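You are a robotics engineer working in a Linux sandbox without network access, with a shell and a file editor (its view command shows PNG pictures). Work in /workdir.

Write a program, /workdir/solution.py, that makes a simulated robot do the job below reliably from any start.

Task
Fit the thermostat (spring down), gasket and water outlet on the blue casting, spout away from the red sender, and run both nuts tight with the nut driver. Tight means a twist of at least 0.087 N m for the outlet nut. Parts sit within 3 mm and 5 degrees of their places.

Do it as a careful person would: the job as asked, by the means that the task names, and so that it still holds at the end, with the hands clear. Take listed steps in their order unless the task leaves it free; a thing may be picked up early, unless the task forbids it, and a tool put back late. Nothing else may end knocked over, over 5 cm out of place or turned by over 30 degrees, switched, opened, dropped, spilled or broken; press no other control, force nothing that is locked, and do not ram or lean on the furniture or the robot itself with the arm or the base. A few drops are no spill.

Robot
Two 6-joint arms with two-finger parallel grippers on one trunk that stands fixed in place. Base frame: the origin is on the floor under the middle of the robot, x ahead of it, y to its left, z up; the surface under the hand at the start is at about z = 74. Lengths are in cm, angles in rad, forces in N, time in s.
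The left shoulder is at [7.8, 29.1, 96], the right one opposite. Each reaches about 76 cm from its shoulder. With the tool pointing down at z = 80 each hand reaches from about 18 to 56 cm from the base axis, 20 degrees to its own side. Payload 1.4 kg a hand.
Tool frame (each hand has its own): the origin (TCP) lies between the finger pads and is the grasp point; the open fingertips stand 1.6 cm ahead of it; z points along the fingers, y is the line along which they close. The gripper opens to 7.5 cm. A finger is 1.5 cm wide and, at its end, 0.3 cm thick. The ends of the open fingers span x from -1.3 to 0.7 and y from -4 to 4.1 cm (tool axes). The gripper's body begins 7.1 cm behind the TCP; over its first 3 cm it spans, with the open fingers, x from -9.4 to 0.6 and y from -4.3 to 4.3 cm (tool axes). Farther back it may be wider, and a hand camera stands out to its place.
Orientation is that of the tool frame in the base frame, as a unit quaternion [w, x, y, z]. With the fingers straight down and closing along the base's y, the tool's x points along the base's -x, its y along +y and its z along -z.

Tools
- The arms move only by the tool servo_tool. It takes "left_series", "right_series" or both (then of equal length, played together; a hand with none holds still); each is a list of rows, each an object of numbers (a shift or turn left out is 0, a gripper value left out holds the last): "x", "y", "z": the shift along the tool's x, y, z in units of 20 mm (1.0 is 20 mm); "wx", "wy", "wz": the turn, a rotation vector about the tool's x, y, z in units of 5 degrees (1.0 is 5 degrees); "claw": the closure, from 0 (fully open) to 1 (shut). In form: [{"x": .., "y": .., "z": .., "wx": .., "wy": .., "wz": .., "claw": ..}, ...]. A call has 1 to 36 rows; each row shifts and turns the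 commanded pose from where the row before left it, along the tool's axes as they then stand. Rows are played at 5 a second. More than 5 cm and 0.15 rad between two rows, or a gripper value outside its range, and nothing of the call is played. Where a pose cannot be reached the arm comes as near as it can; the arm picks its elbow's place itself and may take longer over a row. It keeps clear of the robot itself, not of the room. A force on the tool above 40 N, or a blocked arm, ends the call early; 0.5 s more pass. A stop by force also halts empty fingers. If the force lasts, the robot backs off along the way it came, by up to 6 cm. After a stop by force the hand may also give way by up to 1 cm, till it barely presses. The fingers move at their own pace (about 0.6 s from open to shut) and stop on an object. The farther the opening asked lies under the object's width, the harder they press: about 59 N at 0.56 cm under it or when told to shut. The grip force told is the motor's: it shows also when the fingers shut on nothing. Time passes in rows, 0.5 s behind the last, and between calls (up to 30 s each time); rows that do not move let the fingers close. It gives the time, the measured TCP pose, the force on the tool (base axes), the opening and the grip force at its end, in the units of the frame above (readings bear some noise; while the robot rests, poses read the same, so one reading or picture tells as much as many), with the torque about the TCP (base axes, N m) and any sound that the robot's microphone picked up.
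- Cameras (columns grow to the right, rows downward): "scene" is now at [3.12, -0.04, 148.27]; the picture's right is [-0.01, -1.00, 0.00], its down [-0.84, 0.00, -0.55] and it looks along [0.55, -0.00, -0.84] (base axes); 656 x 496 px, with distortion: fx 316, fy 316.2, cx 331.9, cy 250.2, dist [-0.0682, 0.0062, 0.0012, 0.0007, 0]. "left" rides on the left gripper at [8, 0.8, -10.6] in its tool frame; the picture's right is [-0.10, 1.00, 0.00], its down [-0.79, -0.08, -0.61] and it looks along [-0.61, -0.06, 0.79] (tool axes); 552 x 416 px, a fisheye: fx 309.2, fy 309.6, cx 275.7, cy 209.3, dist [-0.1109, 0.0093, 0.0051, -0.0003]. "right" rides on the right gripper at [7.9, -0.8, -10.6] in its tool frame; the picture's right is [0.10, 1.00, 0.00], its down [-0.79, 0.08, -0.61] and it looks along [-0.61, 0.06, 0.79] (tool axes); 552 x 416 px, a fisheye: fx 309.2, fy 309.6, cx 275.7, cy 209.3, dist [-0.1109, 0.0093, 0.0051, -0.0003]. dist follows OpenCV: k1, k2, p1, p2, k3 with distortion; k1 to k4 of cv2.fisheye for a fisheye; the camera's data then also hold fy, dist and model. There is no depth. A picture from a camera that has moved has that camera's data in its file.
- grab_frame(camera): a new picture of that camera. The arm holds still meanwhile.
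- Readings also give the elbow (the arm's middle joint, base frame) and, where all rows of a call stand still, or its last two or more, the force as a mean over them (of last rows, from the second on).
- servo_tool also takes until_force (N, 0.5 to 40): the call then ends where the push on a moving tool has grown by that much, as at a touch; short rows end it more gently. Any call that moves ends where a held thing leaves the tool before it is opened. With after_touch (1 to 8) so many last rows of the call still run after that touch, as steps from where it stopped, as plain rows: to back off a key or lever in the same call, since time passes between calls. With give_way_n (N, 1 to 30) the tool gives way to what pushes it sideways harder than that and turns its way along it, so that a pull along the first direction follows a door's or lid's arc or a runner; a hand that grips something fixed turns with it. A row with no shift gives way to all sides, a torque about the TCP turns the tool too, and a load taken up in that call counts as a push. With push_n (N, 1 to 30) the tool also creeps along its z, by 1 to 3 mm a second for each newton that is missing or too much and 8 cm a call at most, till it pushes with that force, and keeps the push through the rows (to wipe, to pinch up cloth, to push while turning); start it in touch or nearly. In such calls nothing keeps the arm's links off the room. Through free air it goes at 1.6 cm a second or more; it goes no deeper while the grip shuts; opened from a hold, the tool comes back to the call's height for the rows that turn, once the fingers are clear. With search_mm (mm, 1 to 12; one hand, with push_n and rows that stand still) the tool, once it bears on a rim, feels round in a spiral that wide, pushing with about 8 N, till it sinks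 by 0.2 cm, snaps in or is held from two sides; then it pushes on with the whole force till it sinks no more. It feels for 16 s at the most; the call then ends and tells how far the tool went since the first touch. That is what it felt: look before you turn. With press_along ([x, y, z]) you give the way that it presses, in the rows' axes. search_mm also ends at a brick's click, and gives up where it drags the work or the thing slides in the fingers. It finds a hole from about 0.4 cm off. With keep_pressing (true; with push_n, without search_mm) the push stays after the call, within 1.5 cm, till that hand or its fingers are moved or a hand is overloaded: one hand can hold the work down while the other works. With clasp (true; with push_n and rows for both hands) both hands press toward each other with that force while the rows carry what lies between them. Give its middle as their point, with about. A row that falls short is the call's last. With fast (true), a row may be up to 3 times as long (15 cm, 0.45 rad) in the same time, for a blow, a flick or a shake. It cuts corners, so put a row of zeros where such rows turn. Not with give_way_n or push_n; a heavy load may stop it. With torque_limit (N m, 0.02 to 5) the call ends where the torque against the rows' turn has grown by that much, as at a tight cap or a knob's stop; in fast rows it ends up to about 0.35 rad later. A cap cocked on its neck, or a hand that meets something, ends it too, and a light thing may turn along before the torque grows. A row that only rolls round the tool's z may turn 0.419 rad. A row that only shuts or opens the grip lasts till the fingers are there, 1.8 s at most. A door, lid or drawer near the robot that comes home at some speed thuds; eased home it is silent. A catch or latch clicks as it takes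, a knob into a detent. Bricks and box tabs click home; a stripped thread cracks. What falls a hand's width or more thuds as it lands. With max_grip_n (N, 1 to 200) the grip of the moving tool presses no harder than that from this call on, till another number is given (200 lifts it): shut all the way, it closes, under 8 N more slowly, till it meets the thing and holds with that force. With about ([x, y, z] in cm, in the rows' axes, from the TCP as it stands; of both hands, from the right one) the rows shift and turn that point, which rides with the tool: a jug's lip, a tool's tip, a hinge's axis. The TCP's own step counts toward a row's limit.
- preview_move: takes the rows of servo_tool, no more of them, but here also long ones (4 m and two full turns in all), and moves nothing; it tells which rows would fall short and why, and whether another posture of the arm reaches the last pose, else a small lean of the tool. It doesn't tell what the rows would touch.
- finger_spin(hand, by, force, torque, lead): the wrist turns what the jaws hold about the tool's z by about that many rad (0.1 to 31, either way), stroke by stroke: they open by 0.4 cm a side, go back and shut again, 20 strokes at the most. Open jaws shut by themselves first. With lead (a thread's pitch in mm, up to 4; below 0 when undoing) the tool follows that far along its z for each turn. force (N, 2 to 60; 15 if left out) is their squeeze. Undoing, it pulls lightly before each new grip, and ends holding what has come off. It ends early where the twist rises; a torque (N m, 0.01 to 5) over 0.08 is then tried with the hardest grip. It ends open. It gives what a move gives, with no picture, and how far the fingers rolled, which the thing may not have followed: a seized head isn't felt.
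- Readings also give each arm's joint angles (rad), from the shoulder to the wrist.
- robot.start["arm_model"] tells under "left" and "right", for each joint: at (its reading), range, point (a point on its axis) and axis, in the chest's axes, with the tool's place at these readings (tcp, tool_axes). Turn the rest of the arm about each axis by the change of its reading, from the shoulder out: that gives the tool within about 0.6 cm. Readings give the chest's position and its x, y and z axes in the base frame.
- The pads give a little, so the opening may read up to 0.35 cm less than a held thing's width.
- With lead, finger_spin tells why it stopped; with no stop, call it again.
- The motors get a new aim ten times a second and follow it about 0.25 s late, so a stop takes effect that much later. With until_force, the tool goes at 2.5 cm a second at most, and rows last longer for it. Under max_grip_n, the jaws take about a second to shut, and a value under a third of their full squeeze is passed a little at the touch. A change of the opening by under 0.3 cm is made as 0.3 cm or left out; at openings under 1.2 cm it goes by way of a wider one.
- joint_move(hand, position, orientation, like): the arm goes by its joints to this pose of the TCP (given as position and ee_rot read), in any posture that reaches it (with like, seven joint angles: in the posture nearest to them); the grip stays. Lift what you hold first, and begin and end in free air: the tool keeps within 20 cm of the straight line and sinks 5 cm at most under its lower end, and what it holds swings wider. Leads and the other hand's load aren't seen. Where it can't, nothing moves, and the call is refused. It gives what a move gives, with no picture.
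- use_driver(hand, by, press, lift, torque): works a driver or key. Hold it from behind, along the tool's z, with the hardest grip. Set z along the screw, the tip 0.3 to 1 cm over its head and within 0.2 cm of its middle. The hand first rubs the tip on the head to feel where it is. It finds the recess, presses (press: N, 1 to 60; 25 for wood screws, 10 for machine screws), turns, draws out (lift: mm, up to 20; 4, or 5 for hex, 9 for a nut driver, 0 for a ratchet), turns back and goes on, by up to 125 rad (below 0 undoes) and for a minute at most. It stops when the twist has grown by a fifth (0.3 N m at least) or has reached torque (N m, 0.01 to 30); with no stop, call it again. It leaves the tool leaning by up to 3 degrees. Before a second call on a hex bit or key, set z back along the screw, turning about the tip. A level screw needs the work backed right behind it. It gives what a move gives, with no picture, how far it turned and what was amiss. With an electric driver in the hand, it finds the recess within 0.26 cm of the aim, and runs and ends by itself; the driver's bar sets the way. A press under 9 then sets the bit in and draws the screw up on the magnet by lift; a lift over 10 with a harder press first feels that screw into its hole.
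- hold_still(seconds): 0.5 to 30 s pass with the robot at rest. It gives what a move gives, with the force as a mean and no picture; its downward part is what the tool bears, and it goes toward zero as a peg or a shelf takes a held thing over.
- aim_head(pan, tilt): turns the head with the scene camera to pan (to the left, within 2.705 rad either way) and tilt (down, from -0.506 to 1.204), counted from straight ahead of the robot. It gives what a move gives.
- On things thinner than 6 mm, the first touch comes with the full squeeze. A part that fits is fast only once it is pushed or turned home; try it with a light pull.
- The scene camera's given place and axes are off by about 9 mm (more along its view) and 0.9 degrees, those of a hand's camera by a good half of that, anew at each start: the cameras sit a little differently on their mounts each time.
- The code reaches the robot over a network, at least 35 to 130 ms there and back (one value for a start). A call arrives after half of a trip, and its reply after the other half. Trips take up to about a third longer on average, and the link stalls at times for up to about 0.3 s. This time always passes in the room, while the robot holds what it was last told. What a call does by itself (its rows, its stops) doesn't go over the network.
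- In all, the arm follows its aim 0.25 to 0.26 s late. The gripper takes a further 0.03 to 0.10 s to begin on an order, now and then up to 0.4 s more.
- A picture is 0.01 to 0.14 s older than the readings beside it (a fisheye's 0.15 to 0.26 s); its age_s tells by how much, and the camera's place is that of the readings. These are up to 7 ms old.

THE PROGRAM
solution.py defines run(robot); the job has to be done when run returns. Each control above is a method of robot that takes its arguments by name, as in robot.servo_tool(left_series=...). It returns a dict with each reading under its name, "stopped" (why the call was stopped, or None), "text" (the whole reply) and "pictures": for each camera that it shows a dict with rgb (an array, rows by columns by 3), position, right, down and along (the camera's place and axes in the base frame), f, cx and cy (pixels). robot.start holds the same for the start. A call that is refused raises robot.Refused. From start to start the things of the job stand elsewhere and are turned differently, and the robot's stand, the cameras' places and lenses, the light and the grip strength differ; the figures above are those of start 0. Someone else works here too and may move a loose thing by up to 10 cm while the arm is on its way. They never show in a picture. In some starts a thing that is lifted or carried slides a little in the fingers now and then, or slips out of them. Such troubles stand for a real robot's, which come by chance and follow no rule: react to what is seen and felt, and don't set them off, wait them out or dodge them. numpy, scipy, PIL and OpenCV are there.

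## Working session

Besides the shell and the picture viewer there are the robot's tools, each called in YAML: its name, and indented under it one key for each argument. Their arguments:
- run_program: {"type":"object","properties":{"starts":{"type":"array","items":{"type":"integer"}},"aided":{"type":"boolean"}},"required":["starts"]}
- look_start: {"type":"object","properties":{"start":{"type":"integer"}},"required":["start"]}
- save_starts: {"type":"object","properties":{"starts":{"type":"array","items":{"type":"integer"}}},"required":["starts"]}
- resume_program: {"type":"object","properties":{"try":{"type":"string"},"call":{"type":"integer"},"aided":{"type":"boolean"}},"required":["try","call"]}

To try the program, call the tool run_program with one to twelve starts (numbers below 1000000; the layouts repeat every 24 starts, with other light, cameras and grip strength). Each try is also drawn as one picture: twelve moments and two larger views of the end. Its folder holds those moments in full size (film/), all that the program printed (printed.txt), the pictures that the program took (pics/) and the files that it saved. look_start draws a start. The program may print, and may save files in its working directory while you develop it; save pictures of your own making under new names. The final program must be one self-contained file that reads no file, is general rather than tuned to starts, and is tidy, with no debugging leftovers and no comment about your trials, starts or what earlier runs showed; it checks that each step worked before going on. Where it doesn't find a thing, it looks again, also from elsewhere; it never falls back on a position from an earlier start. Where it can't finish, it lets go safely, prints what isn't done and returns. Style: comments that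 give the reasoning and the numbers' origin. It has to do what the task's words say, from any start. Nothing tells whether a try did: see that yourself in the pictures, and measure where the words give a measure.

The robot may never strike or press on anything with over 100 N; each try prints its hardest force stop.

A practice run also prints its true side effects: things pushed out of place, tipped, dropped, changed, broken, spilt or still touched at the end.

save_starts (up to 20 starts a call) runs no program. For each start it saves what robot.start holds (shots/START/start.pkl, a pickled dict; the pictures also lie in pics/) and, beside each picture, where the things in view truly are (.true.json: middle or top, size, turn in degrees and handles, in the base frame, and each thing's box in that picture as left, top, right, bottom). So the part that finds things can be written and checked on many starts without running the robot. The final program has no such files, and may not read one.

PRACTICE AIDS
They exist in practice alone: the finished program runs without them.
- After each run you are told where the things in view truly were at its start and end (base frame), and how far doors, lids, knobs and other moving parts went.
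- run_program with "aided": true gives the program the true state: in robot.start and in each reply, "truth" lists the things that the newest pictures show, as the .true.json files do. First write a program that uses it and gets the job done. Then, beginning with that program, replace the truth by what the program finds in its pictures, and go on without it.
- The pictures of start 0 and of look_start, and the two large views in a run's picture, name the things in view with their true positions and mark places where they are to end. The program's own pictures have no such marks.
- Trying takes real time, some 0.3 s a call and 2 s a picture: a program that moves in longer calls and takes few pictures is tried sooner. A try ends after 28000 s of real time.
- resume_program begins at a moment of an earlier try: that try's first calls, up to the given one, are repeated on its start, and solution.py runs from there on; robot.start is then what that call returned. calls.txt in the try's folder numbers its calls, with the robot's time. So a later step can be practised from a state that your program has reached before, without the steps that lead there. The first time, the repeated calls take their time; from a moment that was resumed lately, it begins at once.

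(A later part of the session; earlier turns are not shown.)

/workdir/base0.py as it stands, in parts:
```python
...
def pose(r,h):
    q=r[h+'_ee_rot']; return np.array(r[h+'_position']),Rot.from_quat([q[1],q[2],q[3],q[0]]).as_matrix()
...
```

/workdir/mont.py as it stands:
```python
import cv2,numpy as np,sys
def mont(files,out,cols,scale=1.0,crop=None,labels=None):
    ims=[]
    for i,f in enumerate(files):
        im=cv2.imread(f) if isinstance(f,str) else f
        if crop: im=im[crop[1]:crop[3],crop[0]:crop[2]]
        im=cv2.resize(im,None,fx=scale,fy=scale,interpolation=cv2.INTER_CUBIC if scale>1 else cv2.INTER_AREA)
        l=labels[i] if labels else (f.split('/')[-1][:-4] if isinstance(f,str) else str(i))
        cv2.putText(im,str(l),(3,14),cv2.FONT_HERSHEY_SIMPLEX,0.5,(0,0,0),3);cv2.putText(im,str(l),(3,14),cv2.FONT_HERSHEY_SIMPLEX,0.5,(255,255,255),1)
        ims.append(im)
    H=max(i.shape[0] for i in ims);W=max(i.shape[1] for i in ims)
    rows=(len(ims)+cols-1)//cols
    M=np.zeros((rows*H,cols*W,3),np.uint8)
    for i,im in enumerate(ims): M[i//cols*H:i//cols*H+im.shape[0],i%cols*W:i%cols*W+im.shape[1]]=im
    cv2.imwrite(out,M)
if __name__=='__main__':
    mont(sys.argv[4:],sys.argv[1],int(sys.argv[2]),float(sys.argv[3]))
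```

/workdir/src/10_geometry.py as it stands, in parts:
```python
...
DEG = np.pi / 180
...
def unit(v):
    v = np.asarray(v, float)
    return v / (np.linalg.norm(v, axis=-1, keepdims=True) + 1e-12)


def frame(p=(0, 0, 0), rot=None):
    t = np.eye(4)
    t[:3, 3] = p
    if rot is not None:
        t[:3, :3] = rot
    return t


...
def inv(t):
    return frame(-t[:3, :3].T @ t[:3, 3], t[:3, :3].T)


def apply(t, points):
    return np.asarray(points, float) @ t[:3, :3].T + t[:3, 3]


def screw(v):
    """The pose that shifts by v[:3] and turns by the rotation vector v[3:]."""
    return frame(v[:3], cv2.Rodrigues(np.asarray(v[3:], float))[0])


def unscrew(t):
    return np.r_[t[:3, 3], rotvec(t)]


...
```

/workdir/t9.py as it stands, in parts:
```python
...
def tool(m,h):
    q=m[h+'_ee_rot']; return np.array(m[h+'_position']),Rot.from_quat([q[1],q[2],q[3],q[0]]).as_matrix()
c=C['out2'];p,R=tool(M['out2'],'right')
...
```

View /workdir/v/a.png

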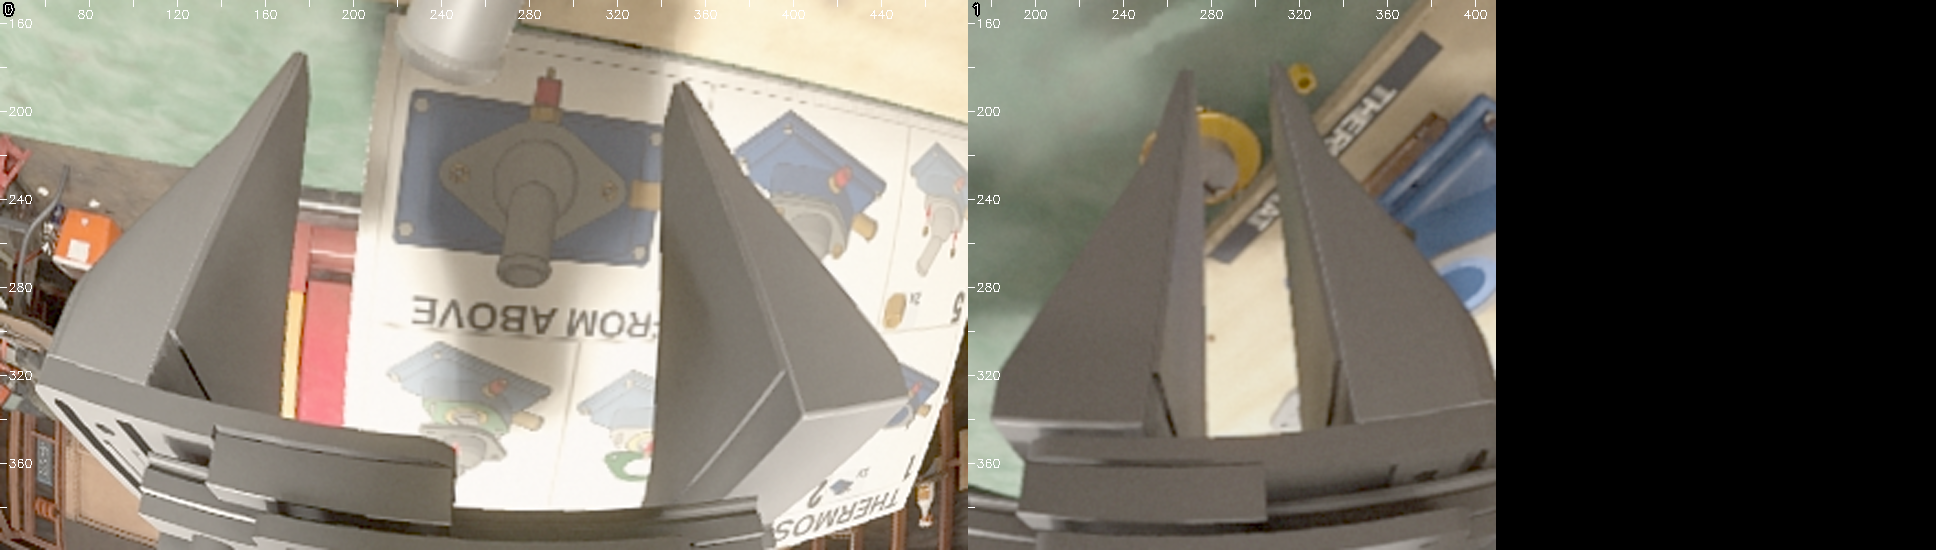

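```bash
cd /workdir; cat > src/20_vision.py <<'E'


# ---------------------------------------------------------------- shapes

def ring(radius, z=0.0, n=24, start=0.0):
    a = start + np.arange(n) * 2 * np.pi / n
    return np.c_[radius * np.cos(a), radius * np.sin(a), np.full(n, float(z))]


def lathe(profile, n=24, start=0.0):
    """Corner points of a body of revolution; the profile lists (radius, z)."""
    return np.vstack([ring(r, z, n, start) for r, z in profile])


def box(xs, ys, zs):
    return np.array([[x, y, z] for x in xs for y in ys for z in zs], float)


def spaced(line, step):
    """Evenly spaced points along a polyline, with their directions."""
    legs = np.diff(line, axis=0)
    ends = np.r_[0, np.cumsum(np.linalg.norm(legs, axis=1))]
    n = max(1, round(ends[-1] / step))
    s = (np.arange(n) + 0.5) * ends[-1] / n
    i = np.searchsorted(ends, s) - 1
    return line[i] + unit(legs[i]) * (s - ends[i])[:, None], unit(legs[i])


class Shape:
    """Convex solids, which hide things and are in the way, and the edges by which a camera knows them."""

    def __init__(self, step=0.15):
        self.step = step
        self.solids = []                  # (planes, middle, radius, corners)
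        self.edges = np.zeros((0, 18))    # point, direction, two face normals, outward, sharp, paint, solid

    def _note(self, points, along, a, b, out, sharp, paint, solid):
        n = len(points)
        columns = [np.broadcast_to(c, (n, 3)) for c in (points, along, a, b, out)]
        self.edges = np.vstack([self.edges, np.column_stack(columns + [np.broadcast_to(c, n) for c in (sharp, paint, solid)])])

    def solid(self, corners, paint=None, creases=False, step=None):
        """Add a convex solid. With a paint its outline is looked for, with creases its sharp edges too."""
        hull = ConvexHull(corners)
        corners = hull.points
        middle = (corners.min(0) + corners.max(0)) / 2
        planes = hull.equations[np.unique(hull.equations.round(4), axis=0, return_index=True)[1]]
        self.solids.append((planes, middle, np.linalg.norm(corners - middle, axis=1).max(), corners[hull.vertices]))
        if paint is not None:
            face, side = np.nonzero(hull.neighbors > np.arange(len(hull.simplices))[:, None])
            a, b = hull.equations[face, :3], hull.equations[hull.neighbors[face, side], :3]
            start, end = corners[hull.simplices[face, (side + 1) % 3]], corners[hull.simplices[face, (side + 2) % 3]]
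            cos = (a * b).sum(1)
            count = np.where(cos < 0.99999, np.maximum(1, np.linalg.norm(end - start, axis=1) // (step or self.step)), 0).astype(int)
            i = np.repeat(np.arange(len(count)), count)
            s = (np.arange(len(i)) - np.repeat(np.cumsum(count) - count, count) + 0.5) / count[i]
            self._note(start[i] + (end - start)[i] * s[:, None], unit(end - start)[i], a[i], b[i], unit(a + b)[i],
                       creases & (cos[i] < 0.7), paint, len(self.solids) - 1)
        return self

    def line(self, points, normal, paint=0, closed=True, flip=False):
        """Add an edge drawn on the last solid's face; the paint lies to its left, or with flip to its right."""
        points = np.asarray(points, float)
        p, along = spaced(np.vstack([points, points[:1]]) if closed else points, self.step)
        self._note(p, along, normal, normal, np.cross(along, normal) * (-1 if flip else 1), True, paint, len(self.solids) - 1)
        return self

    def placed(self, t):
        moved = Shape(self.step)
        rot, p = t[:3, :3], t[:3, 3]
        for planes, middle, radius, corners in self.solids:
            normals = planes[:, :3] @ rot.T
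            moved.solids.append((np.c_[normals, planes[:, 3] - normals @ p], apply(t, middle), radius, apply(t, corners)))
        moved.edges = self.edges.copy()
        moved.edges[:, :15] = (self.edges[:, :15].reshape(-1, 3) @ rot.T).reshape(-1, 15)
        moved.edges[:, :3] += p
        return moved

    def __add__(self, other):
        both = Shape(self.step)
        both.solids = self.solids + other.solids
        both.edges = np.vstack([self.edges, other.edges])
        both.edges[len(self.edges):, 17] += len(self.solids)
        return both

    def outline(self, eye):
        """The edges that face an eye: outlines, and sharp edges seen from both sides."""
        e = self.edges
        look = unit(eye - e[:, :3])
        a, b = (e[:, 6:9] * look).sum(1), (e[:, 9:12] * look).sum(1)
        return e[((a > 0) != (b > 0)) | ((e[:, 15] > 0) & (np.minimum(a, b) > 0.12))]

    def hides(self, points, eye, owner=None, margin=-0.03):
        """Which points have a solid (grown by the margin) between them and the eye."""
        hidden = np.zeros(len(points), bool)
        rays = points - eye
        length = np.linalg.norm(rays, axis=1) + 1e-9
        for k, (planes, middle, radius, _) in enumerate(self.solids):
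            nearest = np.clip(rays @ (middle - eye) / length ** 2, 0, 1)
            near = ~hidden & (np.linalg.norm(eye + rays * nearest[:, None] - middle, axis=1) < radius + margin)
            if owner is not None:
                near &= owner != k
            if near.any():
                outside, rate = planes[:, :3] @ eye + planes[:, 3] - margin, rays[near] @ planes[:, :3].T
                s = -outside / np.where(rate == 0, 1e-12, rate)
                hidden[near] = np.where(rate < 0, s, 0).max(1).clip(0) < np.where(rate >= 0, s, 1).min(1).clip(None, 1)
        return hidden

    def clearance(self, points, limit=3.0):
        """For each point, about how far it is outside all solids (negative inside), up to a limit."""
        flat = np.reshape(points, (-1, 3))
        least = np.full(len(flat), limit)
        low, high = flat.min(0) - limit, flat.max(0) + limit
        for planes, _, _, corners in self.solids:
            a, b = corners.min(0), corners.max(0)
            if (a < high).all() and (b > low).all():
                off = np.linalg.norm(np.maximum(0, np.maximum(a - flat, flat - b)), axis=1)
                near = np.flatnonzero(off < least.clip(1e-9))
                depth = (flat[near] @ planes[:, :3].T + planes[:, 3]).max(1)
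                least[near] = np.minimum(least[near], np.where(off[near] > 0, np.maximum(depth, off[near]), depth))
        return least.reshape(np.shape(points)[:-1])


# ---------------------------------------------------------------- pictures

def sample(image, uv):
    """Bilinear look-up at any array of pixel places."""
    flat = np.nan_to_num(uv).reshape(-1, 2).astype(np.float32)
    grid = np.vstack([flat, np.zeros((-len(flat) % 1024, 2), np.float32)]).reshape(-1, 1024, 2)
    values = cv2.remap(image, grid, None, cv2.INTER_LINEAR, borderMode=cv2.BORDER_REPLICATE)
    return values.reshape((-1,) + image.shape[2:])[:len(flat)].reshape(uv.shape[:-1] + image.shape[2:])


def ramp(x, low, high):
    return np.clip((x - low) / (high - low), 0, 1)


ANY, WOOD, BLUE, GREEN, BRASS, GREY, BROWN, RED, DARK = range(9)


class View:
    """A picture with its lens, the camera's pose and whatever stands in front of it."""

    def __init__(self, picture):
        self.rgb = picture['rgb'].astype(np.float32)
        axes = np.c_[picture['right'], picture['down'], picture['along']]
        self.told = frame(picture['position'], Rotation.from_matrix(axes).as_matrix())
        self.pose = self.told
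        self.focal = np.array([picture['f'], picture.get('fy', picture['f'])])
        self.middle = np.array([picture['cx'], picture['cy']])
        self.dist = np.array(picture.get('dist', np.zeros(5)), float)
        self.fisheye = picture.get('model') == 'fisheye'
        self.screen = Shape()             # the own hand, in the camera's frame
        self.maps = {}

    @property
    def eye(self):
        return self.pose[:3, 3]

    def lens(self, p):
        k = self.dist
        if self.fisheye:
            r = np.hypot(p[..., 0], p[..., 1]) + 1e-12
            t = np.arctan2(r, p[..., 2])
            bent = t * np.polyval([k[3], k[2], k[1], k[0], 1], t * t)
            return p[..., :2] * (bent / r)[..., None] * self.focal + self.middle
        x, y = (np.clip(p[..., i] / np.maximum(p[..., 2], 1e-3), -1.6, 1.6) for i in (0, 1))
        r2 = x * x + y * y
        g = 1 + r2 * (k[0] + r2 * (k[1] + r2 * k[4]))
        return np.stack([x * g + 2 * k[2] * x * y + k[3] * (r2 + 2 * x * x),
                         y * g + k[2] * (r2 + 2 * y * y) + 2 * k[3] * x * y], -1) * self.focal + self.middle

    def pixels(self, points):
        return self.lens((np.asarray(points, float) - self.eye) @ self.pose[:3, :3])

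    def rays(self, uv):
        """Unit rays through pixels, by iterating the lens."""
        want = (np.reshape(uv, (-1, 2)) - self.middle) / self.focal
        guess = want.copy()
        for _ in range(20):
            r = np.linalg.norm(guess, axis=1, keepdims=True) + 1e-12
            ray = np.c_[guess * np.sin(r) / r, np.cos(r)] if self.fisheye else unit(np.c_[guess, np.ones(len(guess))])
            guess += want - (self.lens(ray) - self.middle) / self.focal
        return ray @ self.pose[:3, :3].T

    def on_level(self, uv, z):
        rays = self.rays(uv)
        return self.eye + rays * ((z - self.eye[2]) / np.minimum(rays[:, 2], -1e-3))[:, None]

    def inside(self, uv, border=4):
        # A fisheye's picture is a disc of 0.93 focal lengths in radius.
        within = (uv > border).all(-1) & (uv < np.array(self.rgb.shape[1::-1]) - 1 - border).all(-1)
        return within & (np.linalg.norm((uv - self.middle) / self.focal, axis=-1) < (0.9 if self.fisheye else 1.3))

    def shows(self, points, others=None):
        """Which points are in the picture and not behind the own hand or the other things."""
        points = np.reshape(points, (-1, 3))
        seen = self.inside(self.pixels(points)) & ~self.screen.hides(apply(inv(self.pose), points), np.zeros(3), margin=0.08)
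        return seen if others is None else seen & ~others.hides(points, self.eye)

    def edges_of(self, shape, t, others=None, cell=3.0):
        """The edges of a shape at pose t that this picture should show, about one per cell of pixels."""
        eye = apply(inv(t), self.eye)
        e = shape.outline(eye)
        uv = self.pixels(apply(t, e[:, :3]))
        keep = np.flatnonzero(self.inside(uv))
        e = e[keep[np.unique((uv[keep] // cell) @ [1, 1000], return_index=True)[1]]]
        e = e[~shape.hides(e[:, :3], eye, e[:, 17])]
        return e[self.shows(apply(t, e[:, :3]), others)]

    def normals(self, edges, t):
        """Where edges fall in the picture, and their outward normals there."""
        p = apply(t, edges[:, :3])
        uv = self.pixels(p)
        along = unit(self.pixels(p + 0.01 * edges[:, 3:6] @ t[:3, :3].T) - uv)
        normal = np.c_[along[:, 1], -along[:, 0]]
        out = self.pixels(p + 0.01 * edges[:, 12:15] @ t[:3, :3].T) - uv
        return uv, normal * np.where((normal * out).sum(1) < 0, -1, 1)[:, None]

    def steps(self, uv, normal, reach):
        """The steps in colour along each normal: their offsets (px) and strengths, the best three each."""
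        s = np.arange(-np.ceil(reach) - 1, np.ceil(reach) + 1.1, 0.5)
        along = np.c_[-normal[:, 1], normal[:, 0]][:, None]
        places = uv[:, None] + s[:, None] * normal[:, None]
        profile = sum(sample(self.rgb, places + k * along) for k in (-0.8, 0, 0.8)) / 3
        slope = np.linalg.norm(profile[:, 2:] - profile[:, :-2], axis=2)
        a, b, c = slope[:, :-2], slope[:, 1:-1], slope[:, 2:]
        offset = s[2:-2] + 0.25 * (a - c) / np.minimum(a - 2 * b + c, -1e-6)
        # Below 3 grey levels a pixel a step is grain; beyond some 20 it is no surer for being stronger.
        strength = np.where((b >= a) & (b > c), ramp(b, 2.5, 6) * (0.4 + 0.6 * b / (b + 12)), 0)
        best = np.argsort(-strength, axis=1)[:, :3 if reach < 5 else 5]
        return np.take_along_axis(offset, best, 1), np.take_along_axis(strength, best, 1)


class Fit:
    """A pose found by edges: its change x from the guess, the covariance of x, and the share of edges met."""

    def __init__(self, pose, x, cov, share, count):
        self.pose, self.x, self.cov, self.share, self.count = pose, x, cov, share, count


def fit_edges(shape, guess, views, prior, others=None, start=None, widest=6.0, weigh=None):
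    """Slide a shape's edges onto the pictures' edges. The pose is guess @ screw(x), with x ~ N(0, prior)."""
    prior = np.diag(np.square(prior)) if np.ndim(prior) == 1 else prior
    stiff = np.linalg.inv(prior + 1e-10 * np.eye(6))
    x = np.zeros(6) if start is None else np.array(start, float)
    cov, share, count = prior, 0.0, 0
    reaches = [r for r in (14, 9, 6, 4, 3, 2) if r <= widest] + [2, 1.5]
    for k, reach in enumerate(reaches):
        t = guess @ screw(x)
        if k in (0, len(reaches) - 3):
            edges = [v.edges_of(shape, t, others) for v in views]
        nudged = [guess @ screw(x + 1e-4 * d) for d in np.eye(6)]
        jac, offsets, strengths, weights = [], [], [], []
        for v, e in zip(views, edges):
            if len(e):
                uv, normal = v.normals(e, t)
                jac.append(np.stack([((v.pixels(apply(n, e[:, :3])) - uv) * normal).sum(1) * 1e4 for n in nudged], 1))
                offset, strength = v.steps(uv, normal, reach)
                offsets.append(offset)
                strengths.append(strength)
                weights.append(np.ones(len(e)) if weigh is None else weigh(e))
        if not jac:
            break
        jac, offsets, strengths, weights = (np.concatenate(a) for a in (jac, offsets, strengths, weights))
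        dx = np.zeros(6)
        for width in np.geomspace(0.6 * reach, max(0.3 * reach, 0.55), 4):
            # Each edge point is shared among its candidate steps and the chance that none is right.
            match = strengths * np.exp(-0.5 * ((offsets - (jac @ dx)[:, None]) / width) ** 2)
            total = match.sum(1)
            aim = (match * offsets).sum(1) / (total + 1e-9)
            # Neighbouring points err alike, so each counts as a reading with an error of 1.2 px.
            w = weights * total / (total + 0.15) / max(1.2, width) ** 2
            info = jac.T @ (jac * w[:, None])
            cov = np.linalg.inv(info + stiff)
            dx = cov @ (jac.T @ (w * aim) - stiff @ x)
        x = x + dx
        met = (strengths * np.exp(-0.5 * ((offsets - (jac @ dx)[:, None]) / 0.7) ** 2)).max(1)
        share, count = np.average(ramp(met, 0.1, 0.5), weights=weights + 1e-9), len(met)
    return Fit(guess @ screw(x), x, cov, share, count)
E
cat > dev.py <<'E'
import glob,pickle,sys,time,json,os
for f in sorted(glob.glob('/workdir/src/[0-8]*.py')): exec(compile(open(f).read(),f,'exec'))
from mont import mont
np.set_printoptions(precision=3,suppress=True,linewidth=170)
def rd(r,h):
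    q=r[h+'_ee_rot']; return frame(r[h+'_position'],Rotation.from_quat([q[1],q[2],q[3],q[0]]).as_matrix())
def paint_on(v,items,sc=2,crop=None,gam=0.8,flip=True,others=None):
    im=(255*(v.rgb[...,::-1]/255.)**gam).astype(np.uint8)
    im=cv2.resize(im,None,fx=sc,fy=sc,interpolation=cv2.INTER_CUBIC)
    for shape,t in items:
        e=v.edges_of(shape,t,others)
        if not len(e): continue
        uv,n=v.normals(e,t); o,s=v.steps(uv,n,2); ok=(s*np.exp(-.5*(o/.7)**2)).max(1)>0.3
        for u,k in zip(uv,ok): cv2.circle(im,tuple(int(a) for a in ((u+.5)*sc-.5)*8),int(8*max(.6,sc/4)),(0,255,0) if k else (0,0,255),-1,cv2.LINE_AA,3)
    if crop is not None:
        c,r=crop; c=(np.array(c)*sc).astype(int); r=int(r*sc); im=cv2.copyMakeBorder(im,r,r,r,r,0); c=np.clip(c,0,np.array(im.shape[1::-1])-2*r); im=im[c[1]:c[1]+2*r,c[0]:c[0]+2*r]
    return im[::-1,::-1].copy() if flip and v.fisheye else im
E
cat > t10.py <<'E'
# finger model
from dev import *
S={}
for d in sorted(os.listdir('shots'),key=int):
    s=pickle.load(open(f'shots/{d}/start.pkl','rb'))
    for h in('left','right'):
        v=View(s['pictures'][h]); M=inv(rd(s,h))@v.told; S[(int(d),h)]=[M,[(v,s[h+'_opening'])]]
for run,st in(('004_start2',2),('005_start2',2),('005_start13',13),('006_start2',2)):
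    L=pickle.load(open(f'runs/{run}/log.pkl','rb')); L=L[1] if isinstance(L,tuple) else L
    for t,h,r,m in L:
        if h!='scene' and (m[h+'_opening']<7 and m[h+'_grip_force']<5 or t in('out2','cast2','gasket','outlet2','left5','right5')): S[(st,h)][1].append((View(r['pictures'][h]),m[h+'_opening']))
print(np.mean([unscrew(v[0]) for k,v in S.items() if k[1]=='left'],0),np.mean([unscrew(v[0]) for k,v in S.items() if k[1]=='right'],0))
ZA=np.array([1.55,0.6,-0.4,-1.4,-2.4,-3.4,-4.4,-5.4,-6.2]); XC=np.array([-0.75,-1.3,-2.0,-3.0,-4.0,-5.0])
par=np.r_[[0.24,0.36,0.5,0.7,1.05,1.45,1.85,2.2,2.4],[1.6,0.6,-0.4,-1.9,-3.2,-4.3],0.72,1.6,0.,0.]
def fingers(par,o):
    sh=Shape(0.1); sh.solids.append((np.array([[0,0,1,1e3]]),np.zeros(3),0.,np.zeros((1,3))))
    xf=par[15]
    for s in(-1,1):
        y=o/2+par[17]
        A=np.c_[xf+par[18]*(1.6-ZA),s*(y+par[:9]),ZA]; C=np.c_[XC,np.full(6,s*y),par[9:15]]
        for V,n in((A,60),(C,36),(np.array([[xf-.1,s*y,1.6],C[0]]),8),(np.array([[xf,s*(y+.05),par[16]],[xf,s*(y+.2),par[16]]]),2),(np.array([[xf+par[18]*2,s*y,-.4],[xf+par[18]*7.4,s*y,-5.8]]),0)):
            if n==0: continue
            u=(np.arange(n)+.5)/n*(len(V)-1); i=u.astype(int); d=V[i+1]-V[i]; P=V[i]+d*(u-i)[:,None]
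            nn=unit(np.array([8,0,-10.6])-P); sh._note(P,unit(d),nn,nn,np.cross(unit(d),nn),True,0,0)
    return sh
def resid(v,e,reach):
    uv,n=v.normals(e,np.eye(4)); o,s=v.steps(uv,n,reach); m=s*np.exp(-.5*(o/(.5*reach))**2); i=m.argmax(1); r=np.arange(len(o)); return uv,n,o[r,i],m[r,i]>0.15
X0={}
for k,(M,vs) in S.items():
    best=None
    for v,o in vs: v.pose=M
    v,o=vs[0]; sh=fingers(par,o); g=cv2.GaussianBlur(np.log(v.rgb.mean(2)+10),(0,0),1); G=np.hypot(cv2.Sobel(g,-1,1,0),cv2.Sobel(g,-1,0,1)).clip(0,.8); G=cv2.GaussianBlur(G,(0,0),1.)
    sf=np.stack(np.meshgrid(*[np.arange(-1,1.01,.08)]*3),-1).reshape(-1,1,3); sc=sample(G,v.pixels(sh.edges[::2,:3]+sf)).mean(1); st=sf[sc.argmax(),0]
    f=fit_edges(sh,np.eye(4),[v],[.4]*3+[.01]*3,start=np.r_[st,0,0,0],widest=4); X0[k]=f.x
    for v,o in vs: v.pose=inv(f.pose)@M
    S[k].append(f.share)
print(np.sort([v[2] for v in S.values()]))
for it,reach in enumerate((4,3,3,2,2,2,1.5,1.5)):
    n=len(par);H=np.zeros((n,n));g=np.zeros(n);st={};rr=[]
    for k,(M,vs,q) in S.items():
        if k[0] not in (2,13) and q<0.45: continue
        Js=[];Ks=[];os_=[];ws=[]
        for v,o in vs:
            e=fingers(par,o).edges; uv,nn,off,ok=resid(v,e,reach)
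            Js.append(np.stack([((v.pixels(apply(screw(1e-4*d),e[:,:3]))-uv)*nn).sum(1)*1e4 for d in np.eye(6)],1))
            Ks.append(np.stack([((v.pixels(fingers(par+1e-4*d,o).edges[:,:3])-uv)*nn).sum(1)*1e4 for d in np.eye(n)],1))
            os_.append(off); ws.append(ok/(1+(off/(.3*reach))**2)); rr.append(off[ok])
        J,K,off,w=map(np.concatenate,(Js,Ks,os_,ws)); x=unscrew(M@inv(vs[0][0].pose)); Pr=np.diag(1/np.array([.35]*3+[.007]*3)**2)
        A=np.linalg.inv(J.T@(J*w[:,None])+Pr);B=J.T@(K*w[:,None]);b=J.T@(w*off)-Pr@x
        H+=K.T@(K*w[:,None])-B.T@A@B; g+=K.T@(w*off)-B.T@A@b; st[k]=(A,B,b)
    reg=np.full(n,1.);reg[[9,15]]=1e8
    d=np.linalg.solve(H+np.diag(reg),g); par+=d
    for k,(A,B,b) in st.items():
        for v,o in S[k][1]: v.pose=inv(screw(A@(b-B@d)))@v.pose
    xs=np.array([unscrew(S[k][0]@inv(S[k][1][0][0].pose)) for k in st])
    print(len(st),np.median(np.abs(np.concatenate(rr))),par)
print(xs.mean(0),xs.std(0))
for k in((2,'left'),(2,'right'),(13,'left'),(13,'right')): print(k,S[k][1][0][0].pose[:3,3]-S[k][0][:3,3],unscrew(S[k][0]@inv(S[k][1][0][0].pose))[3:]/DEG)
ims=[paint_on(v,[(fingers(par,o),np.eye(4))],3,((276,255),110),.5) for v,o in (S[(2,'left')][1][-1],S[(13,'left')][1][-1],S[(2,'right')][1][-1])]
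mont(ims,'v/a.png',3)
E
time python3 t10.py
```

```text
[  7.945   0.776 -10.654  -0.496  -0.548   1.601] [  7.932  -0.771 -10.565  -0.533  -0.484   1.416]
[0.504 0.631 0.775 0.791 0.794 0.802 0.804 0.805 0.808 0.808 0.808 0.809 0.81  0.811 0.811 0.812 0.814 0.814 0.815 0.818 0.819 0.825 0.825 0.827 0.827 0.83  0.831 0.832
 0.832 0.833 0.833 0.833 0.834 0.834 0.834 0.835 0.837 0.838 0.838 0.839 0.846 0.849 0.851 0.852 0.852 0.853 0.855 0.855 0.855 0.856 0.858 0.86  0.861 0.865 0.867 0.868
 0.871 0.871 0.872 0.883]
60 0.4043380618095398 [ 0.185  0.342  0.494  0.676  1.056  1.449  1.853  2.205  2.371  1.6    0.71  -0.175 -1.795 -3.286 -4.555  0.72   1.581  0.047  0.02 ]
60 0.29431381821632385 [ 0.163  0.338  0.491  0.669  1.058  1.452  1.857  2.22   2.362  1.6    0.734 -0.102 -1.725 -3.251 -4.587  0.72   1.543  0.061  0.018]
60 0.2823440730571747 [ 0.149  0.332  0.488  0.665  1.057  1.455  1.862  2.234  2.359  1.6    0.754 -0.069 -1.689 -3.217 -4.591  0.72   1.477  0.071  0.015]
60 0.2676825076341629 [ 0.139  0.328  0.486  0.663  1.059  1.46   1.868  2.249  2.367  1.6    0.764 -0.052 -1.673 -3.196 -4.592  0.72   1.432  0.074  0.013]
60 0.26168324053287506 [ 0.132  0.325  0.486  0.665  1.065  1.469  1.88   2.269  2.38   1.6    0.771 -0.039 -1.661 -3.183 -4.586  0.72   1.395  0.076  0.01 ]
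60 0.2557992488145828 [ 0.125  0.323  0.485  0.668  1.072  1.479  1.892  2.288  2.392  1.6    0.78  -0.027 -1.649 -3.172 -4.579  0.72   1.368  0.078  0.007]
60 0.24165529012680054 [ 0.12   0.321  0.485  0.668  1.075  1.485  1.899  2.303  2.399  1.6    0.786 -0.022 -1.641 -3.164 -4.574  0.72   1.35   0.079  0.006]
60 0.23705874383449554 [ 0.115  0.319  0.485  0.67   1.08   1.492  1.908  2.319  2.409  1.6    0.793 -0.015 -1.632 -3.156 -4.567  0.72   1.335  0.079  0.003]
[-0.056 -0.04   0.088  0.003 -0.     0.001] [0.434 0.35  0.591 0.006 0.005 0.004]
(2, 'left') [-0.07  -0.583  0.617] [-0.07  -0.169 -0.087]
(2, 'right') [-0.127  0.513  0.608] [0.558 0.292 0.35 ]
(13, 'left') [-0.07   0.016  0.817] [ 0.09  -0.079  0.003]
(13, 'right') [-0.296  0.045  0.446] [0.349 0.074 0.401]
real	0m24.515s
user	0m22.566s
sys	0m2.302s
```

View /workdir/v/a.png

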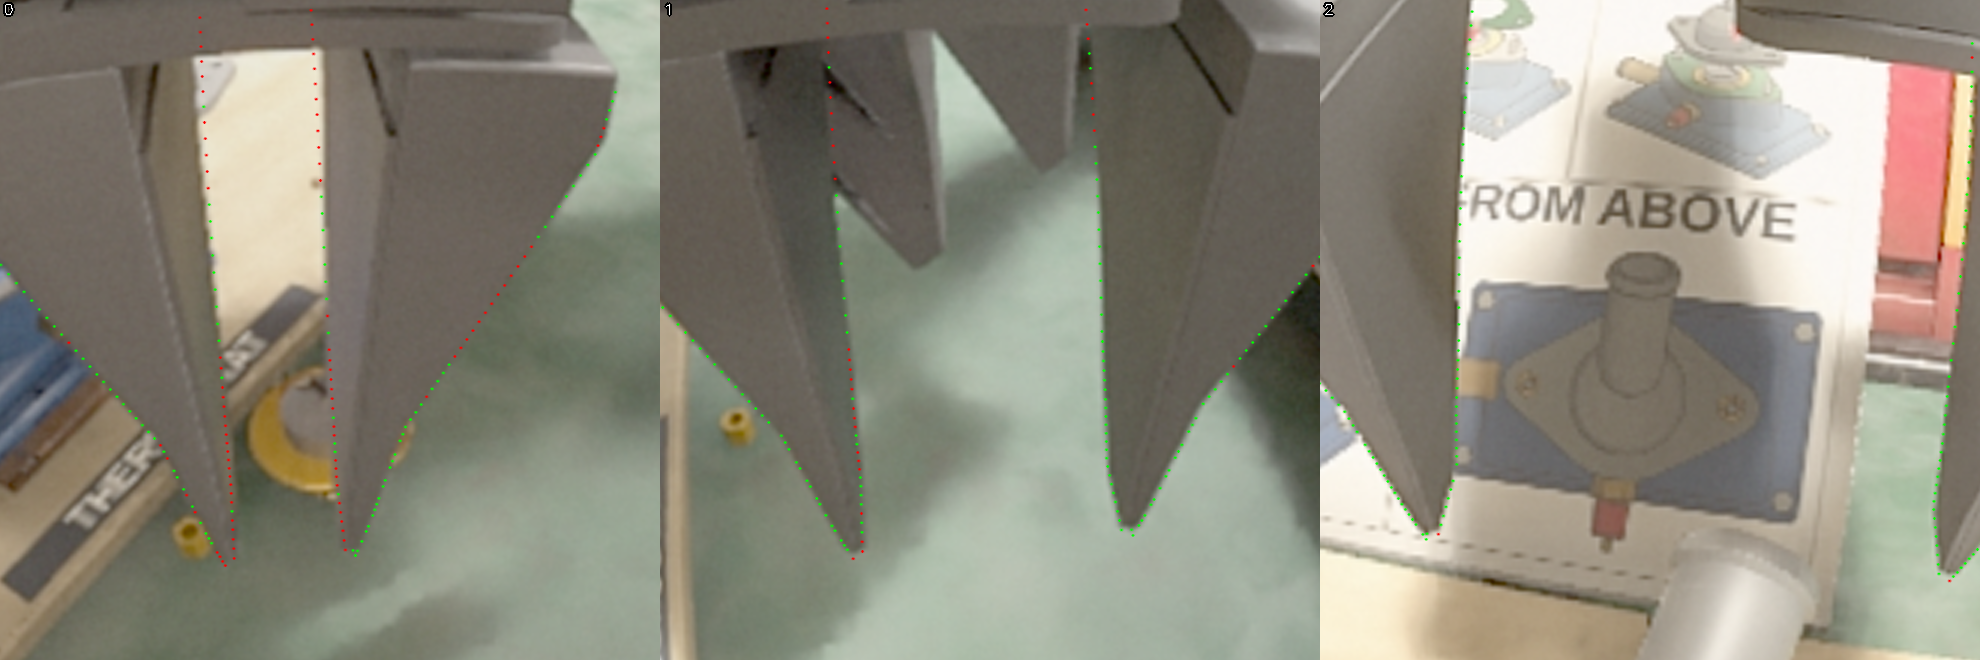

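```bash
cd /workdir; ls; ls src runs shots | head -80; cat src/10_geometry.py
```

```text
base0.py
cam.py
dev.py
e2.py
e3.py
edge.py
fits.pkl
fits2.pkl
kin.py
mont.py
pics
runs
shots
solution.py
src
start0
t1.py
t10.py
t2.py
t3.py
t4.py
t5.py
t6.py
t7.py
t8.py
t9.py
tab.py
up.py
v
runs:
002_start1
004_start2
005_start13
005_start2
006_start2

shots:
0
1
10
11
12
13
14
15
16
17
18
19
2
20
21
22
23
24
25
26
27
3
4
48
49
5
6
7
8
9

src:
10_geometry.py
20_vision.py
import copy

import cv2
import numpy as np
from scipy.spatial import ConvexHull
from scipy.spatial.transform import Rotation

DEG = np.pi / 180
X, Y, Z = np.eye(3)


class Failed(Exception):
    """A step could not be done."""


# ---------------------------------------------------------------- poses (4 x 4 matrices, cm)

def unit(v):
    v = np.asarray(v, float)
    return v / (np.linalg.norm(v, axis=-1, keepdims=True) + 1e-12)


def frame(p=(0, 0, 0), rot=None):
    t = np.eye(4)
    t[:3, 3] = p
    if rot is not None:
        t[:3, :3] = rot
    return t


def shift(x, y, z):
    return frame((x, y, z))


def turn(axis, angle=1.0):
    return frame(rot=cv2.Rodrigues(np.asarray(axis, float) * angle)[0])


def rotvec(t):
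    return Rotation.from_matrix(t[:3, :3]).as_rotvec()


def inv(t):
    return frame(-t[:3, :3].T @ t[:3, 3], t[:3, :3].T)


def apply(t, points):
    return np.asarray(points, float) @ t[:3, :3].T + t[:3, 3]


def screw(v):
    """The pose that shifts by v[:3] and turns by the rotation vector v[3:]."""
    return frame(v[:3], cv2.Rodrigues(np.asarray(v[3:], float))[0])


def unscrew(t):
    return np.r_[t[:3, 3], rotvec(t)]


def about(point, t):
    """The motion t, taken about a point instead of the origin."""
    return frame(point) @ t @ frame(-np.asarray(point, float))


def blend(a, b, s):
    return frame(a[:3, 3] + s * (b[:3, 3] - a[:3, 3]), (a @ turn(rotvec(inv(a) @ b), s))[:3, :3])


def gap(a, b):
    """Distance and angle between two poses."""
    return np.linalg.norm(a[:3, 3] - b[:3, 3]), np.linalg.norm(rotvec(inv(a) @ b))


def wrap(angle, period=2 * np.pi):
    return (angle + period / 2) % period - period / 2


def yaw_of(t):
    return np.arctan2(t[1, 0] - t[0, 1], t[0, 0] + t[1, 1])


def tilt_of(t):
    return np.arccos(np.clip(t[2, 2], -1, 1))


DOWN = np.diag([-1.0, 1.0, -1.0, 1.0])


def tool_pose(point, heading, lean):
    """Fingers down at a point, then leaning so that they point along the heading; the jaws stay level."""
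    return frame(point) @ turn(Z, heading) @ turn(Y, -lean) @ DOWN


class Linkage:
    """Closed-form kinematics of one arm. Its angles are: base yaw, shoulder, elbow, wrist pitch, wrist swing, roll."""

    def __init__(self, model, chest):
        used = [0, 1, 3, 4, 5, 6]
        at, limits = np.array(model['at'])[used], np.array(model['range'])[used]
        points, axes = np.array(model['point'])[used], unit(np.array(model['axis'])[used])
        # Turn the model into the posture with the upper arm upright and the tool down; read the links off there.
        home = np.array([0, 0, 1, 1, 1, 0]) * np.pi / 2
        t = frame(chest)
        for i in range(6):
            step = about(points[i], turn(axes[i], home[i] - at[i]))
            points[i], axes[i] = apply(t, points[i]), t[:3, :3] @ axes[i]
            t = t @ step
        tcp = apply(t, model['tcp'])
        wrist = np.r_[points[5, :2], points[4, 2]]
        self.root = np.r_[points[0, :2], points[1, 2]]
        self.offset = points[1, 0] - points[0, 0]
        self.upper = points[2, 2] - points[1, 2]
        fore = points[3] - points[2]
        self.fore, self.bend = np.hypot(fore[0], fore[2]), np.arctan2(fore[0], fore[2])
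        self.drop = points[3, 2] - wrist[2]
        self.wrist = (wrist - tcp) * [-1, 0, -1]
        signs = np.sign((axes * [Z, Y, Y, Y, X, Z]).sum(1))
        self.limits = np.sort((limits - home[:, None]) * signs[:, None], axis=1)
        self.limits[2, 0] = max(self.limits[2, 0], 0.3 - self.bend)      # never a straight elbow

    def joints(self, q):
        """Shoulder, elbow, forearm's end and wrist."""
        pitch = np.array([q[1], q[1] + q[2] + self.bend, q[1] + q[2] + q[3] + np.pi])
        links = np.array([self.upper, self.fore, self.drop])
        r = self.offset + np.r_[0, np.cumsum(links * np.sin(pitch))]
        return self.root + np.c_[r * np.cos(q[0]), r * np.sin(q[0]), np.r_[0, np.cumsum(links * np.cos(pitch))]]

    def forward(self, q):
        rot = (turn(Z, q[0]) @ turn(Y, q[1] + q[2] + q[3]) @ turn(X, q[4]) @ turn(Z, q[5]) @ DOWN)[:3, :3]
        return frame(self.joints(q)[3] - rot @ self.wrist, rot)

    def inverse(self, t):
        """Angles for one pose or a stack of them; nan where the arm is too short."""
        t = np.asarray(t)
        w = t[..., :3, :3] @ self.wrist + t[..., :3, 3] - self.root
        yaw = np.arctan2(w[..., 1], w[..., 0])
        c, s = np.cos(yaw)[..., None], np.sin(yaw)[..., None]
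        m = t[..., :3, :3] * [-1, 1, -1]
        ahead, side, up = c * m[..., 0, :] + s * m[..., 1, :], c * m[..., 1, :] - s * m[..., 0, :], m[..., 2, :]
        pitch = np.arctan2(ahead[..., 2], up[..., 2])
        swing = -np.arcsin(np.clip(side[..., 2], -1, 1))
        roll = np.arctan2(side[..., 0], side[..., 1])
        r = np.hypot(w[..., 0], w[..., 1]) - self.offset + self.drop * np.sin(pitch)
        h = w[..., 2] + self.drop * np.cos(pitch)
        with np.errstate(invalid='ignore'):
            knee = np.arccos((r * r + h * h - self.upper ** 2 - self.fore ** 2) / (2 * self.upper * self.fore))
        shoulder = np.arctan2(r, h) - np.arctan2(self.fore * np.sin(knee), self.upper + self.fore * np.cos(knee))
        elbow = knee - self.bend
        return np.stack([yaw, shoulder, elbow, pitch - shoulder - elbow, swing, roll], -1)

    def room(self, q):
        """How far (rad) the nearest joint is from its end; negative out of reach."""
        return np.nan_to_num(np.minimum(q - self.limits[:, 0], self.limits[:, 1] - q).min(-1), nan=-1.0)
```

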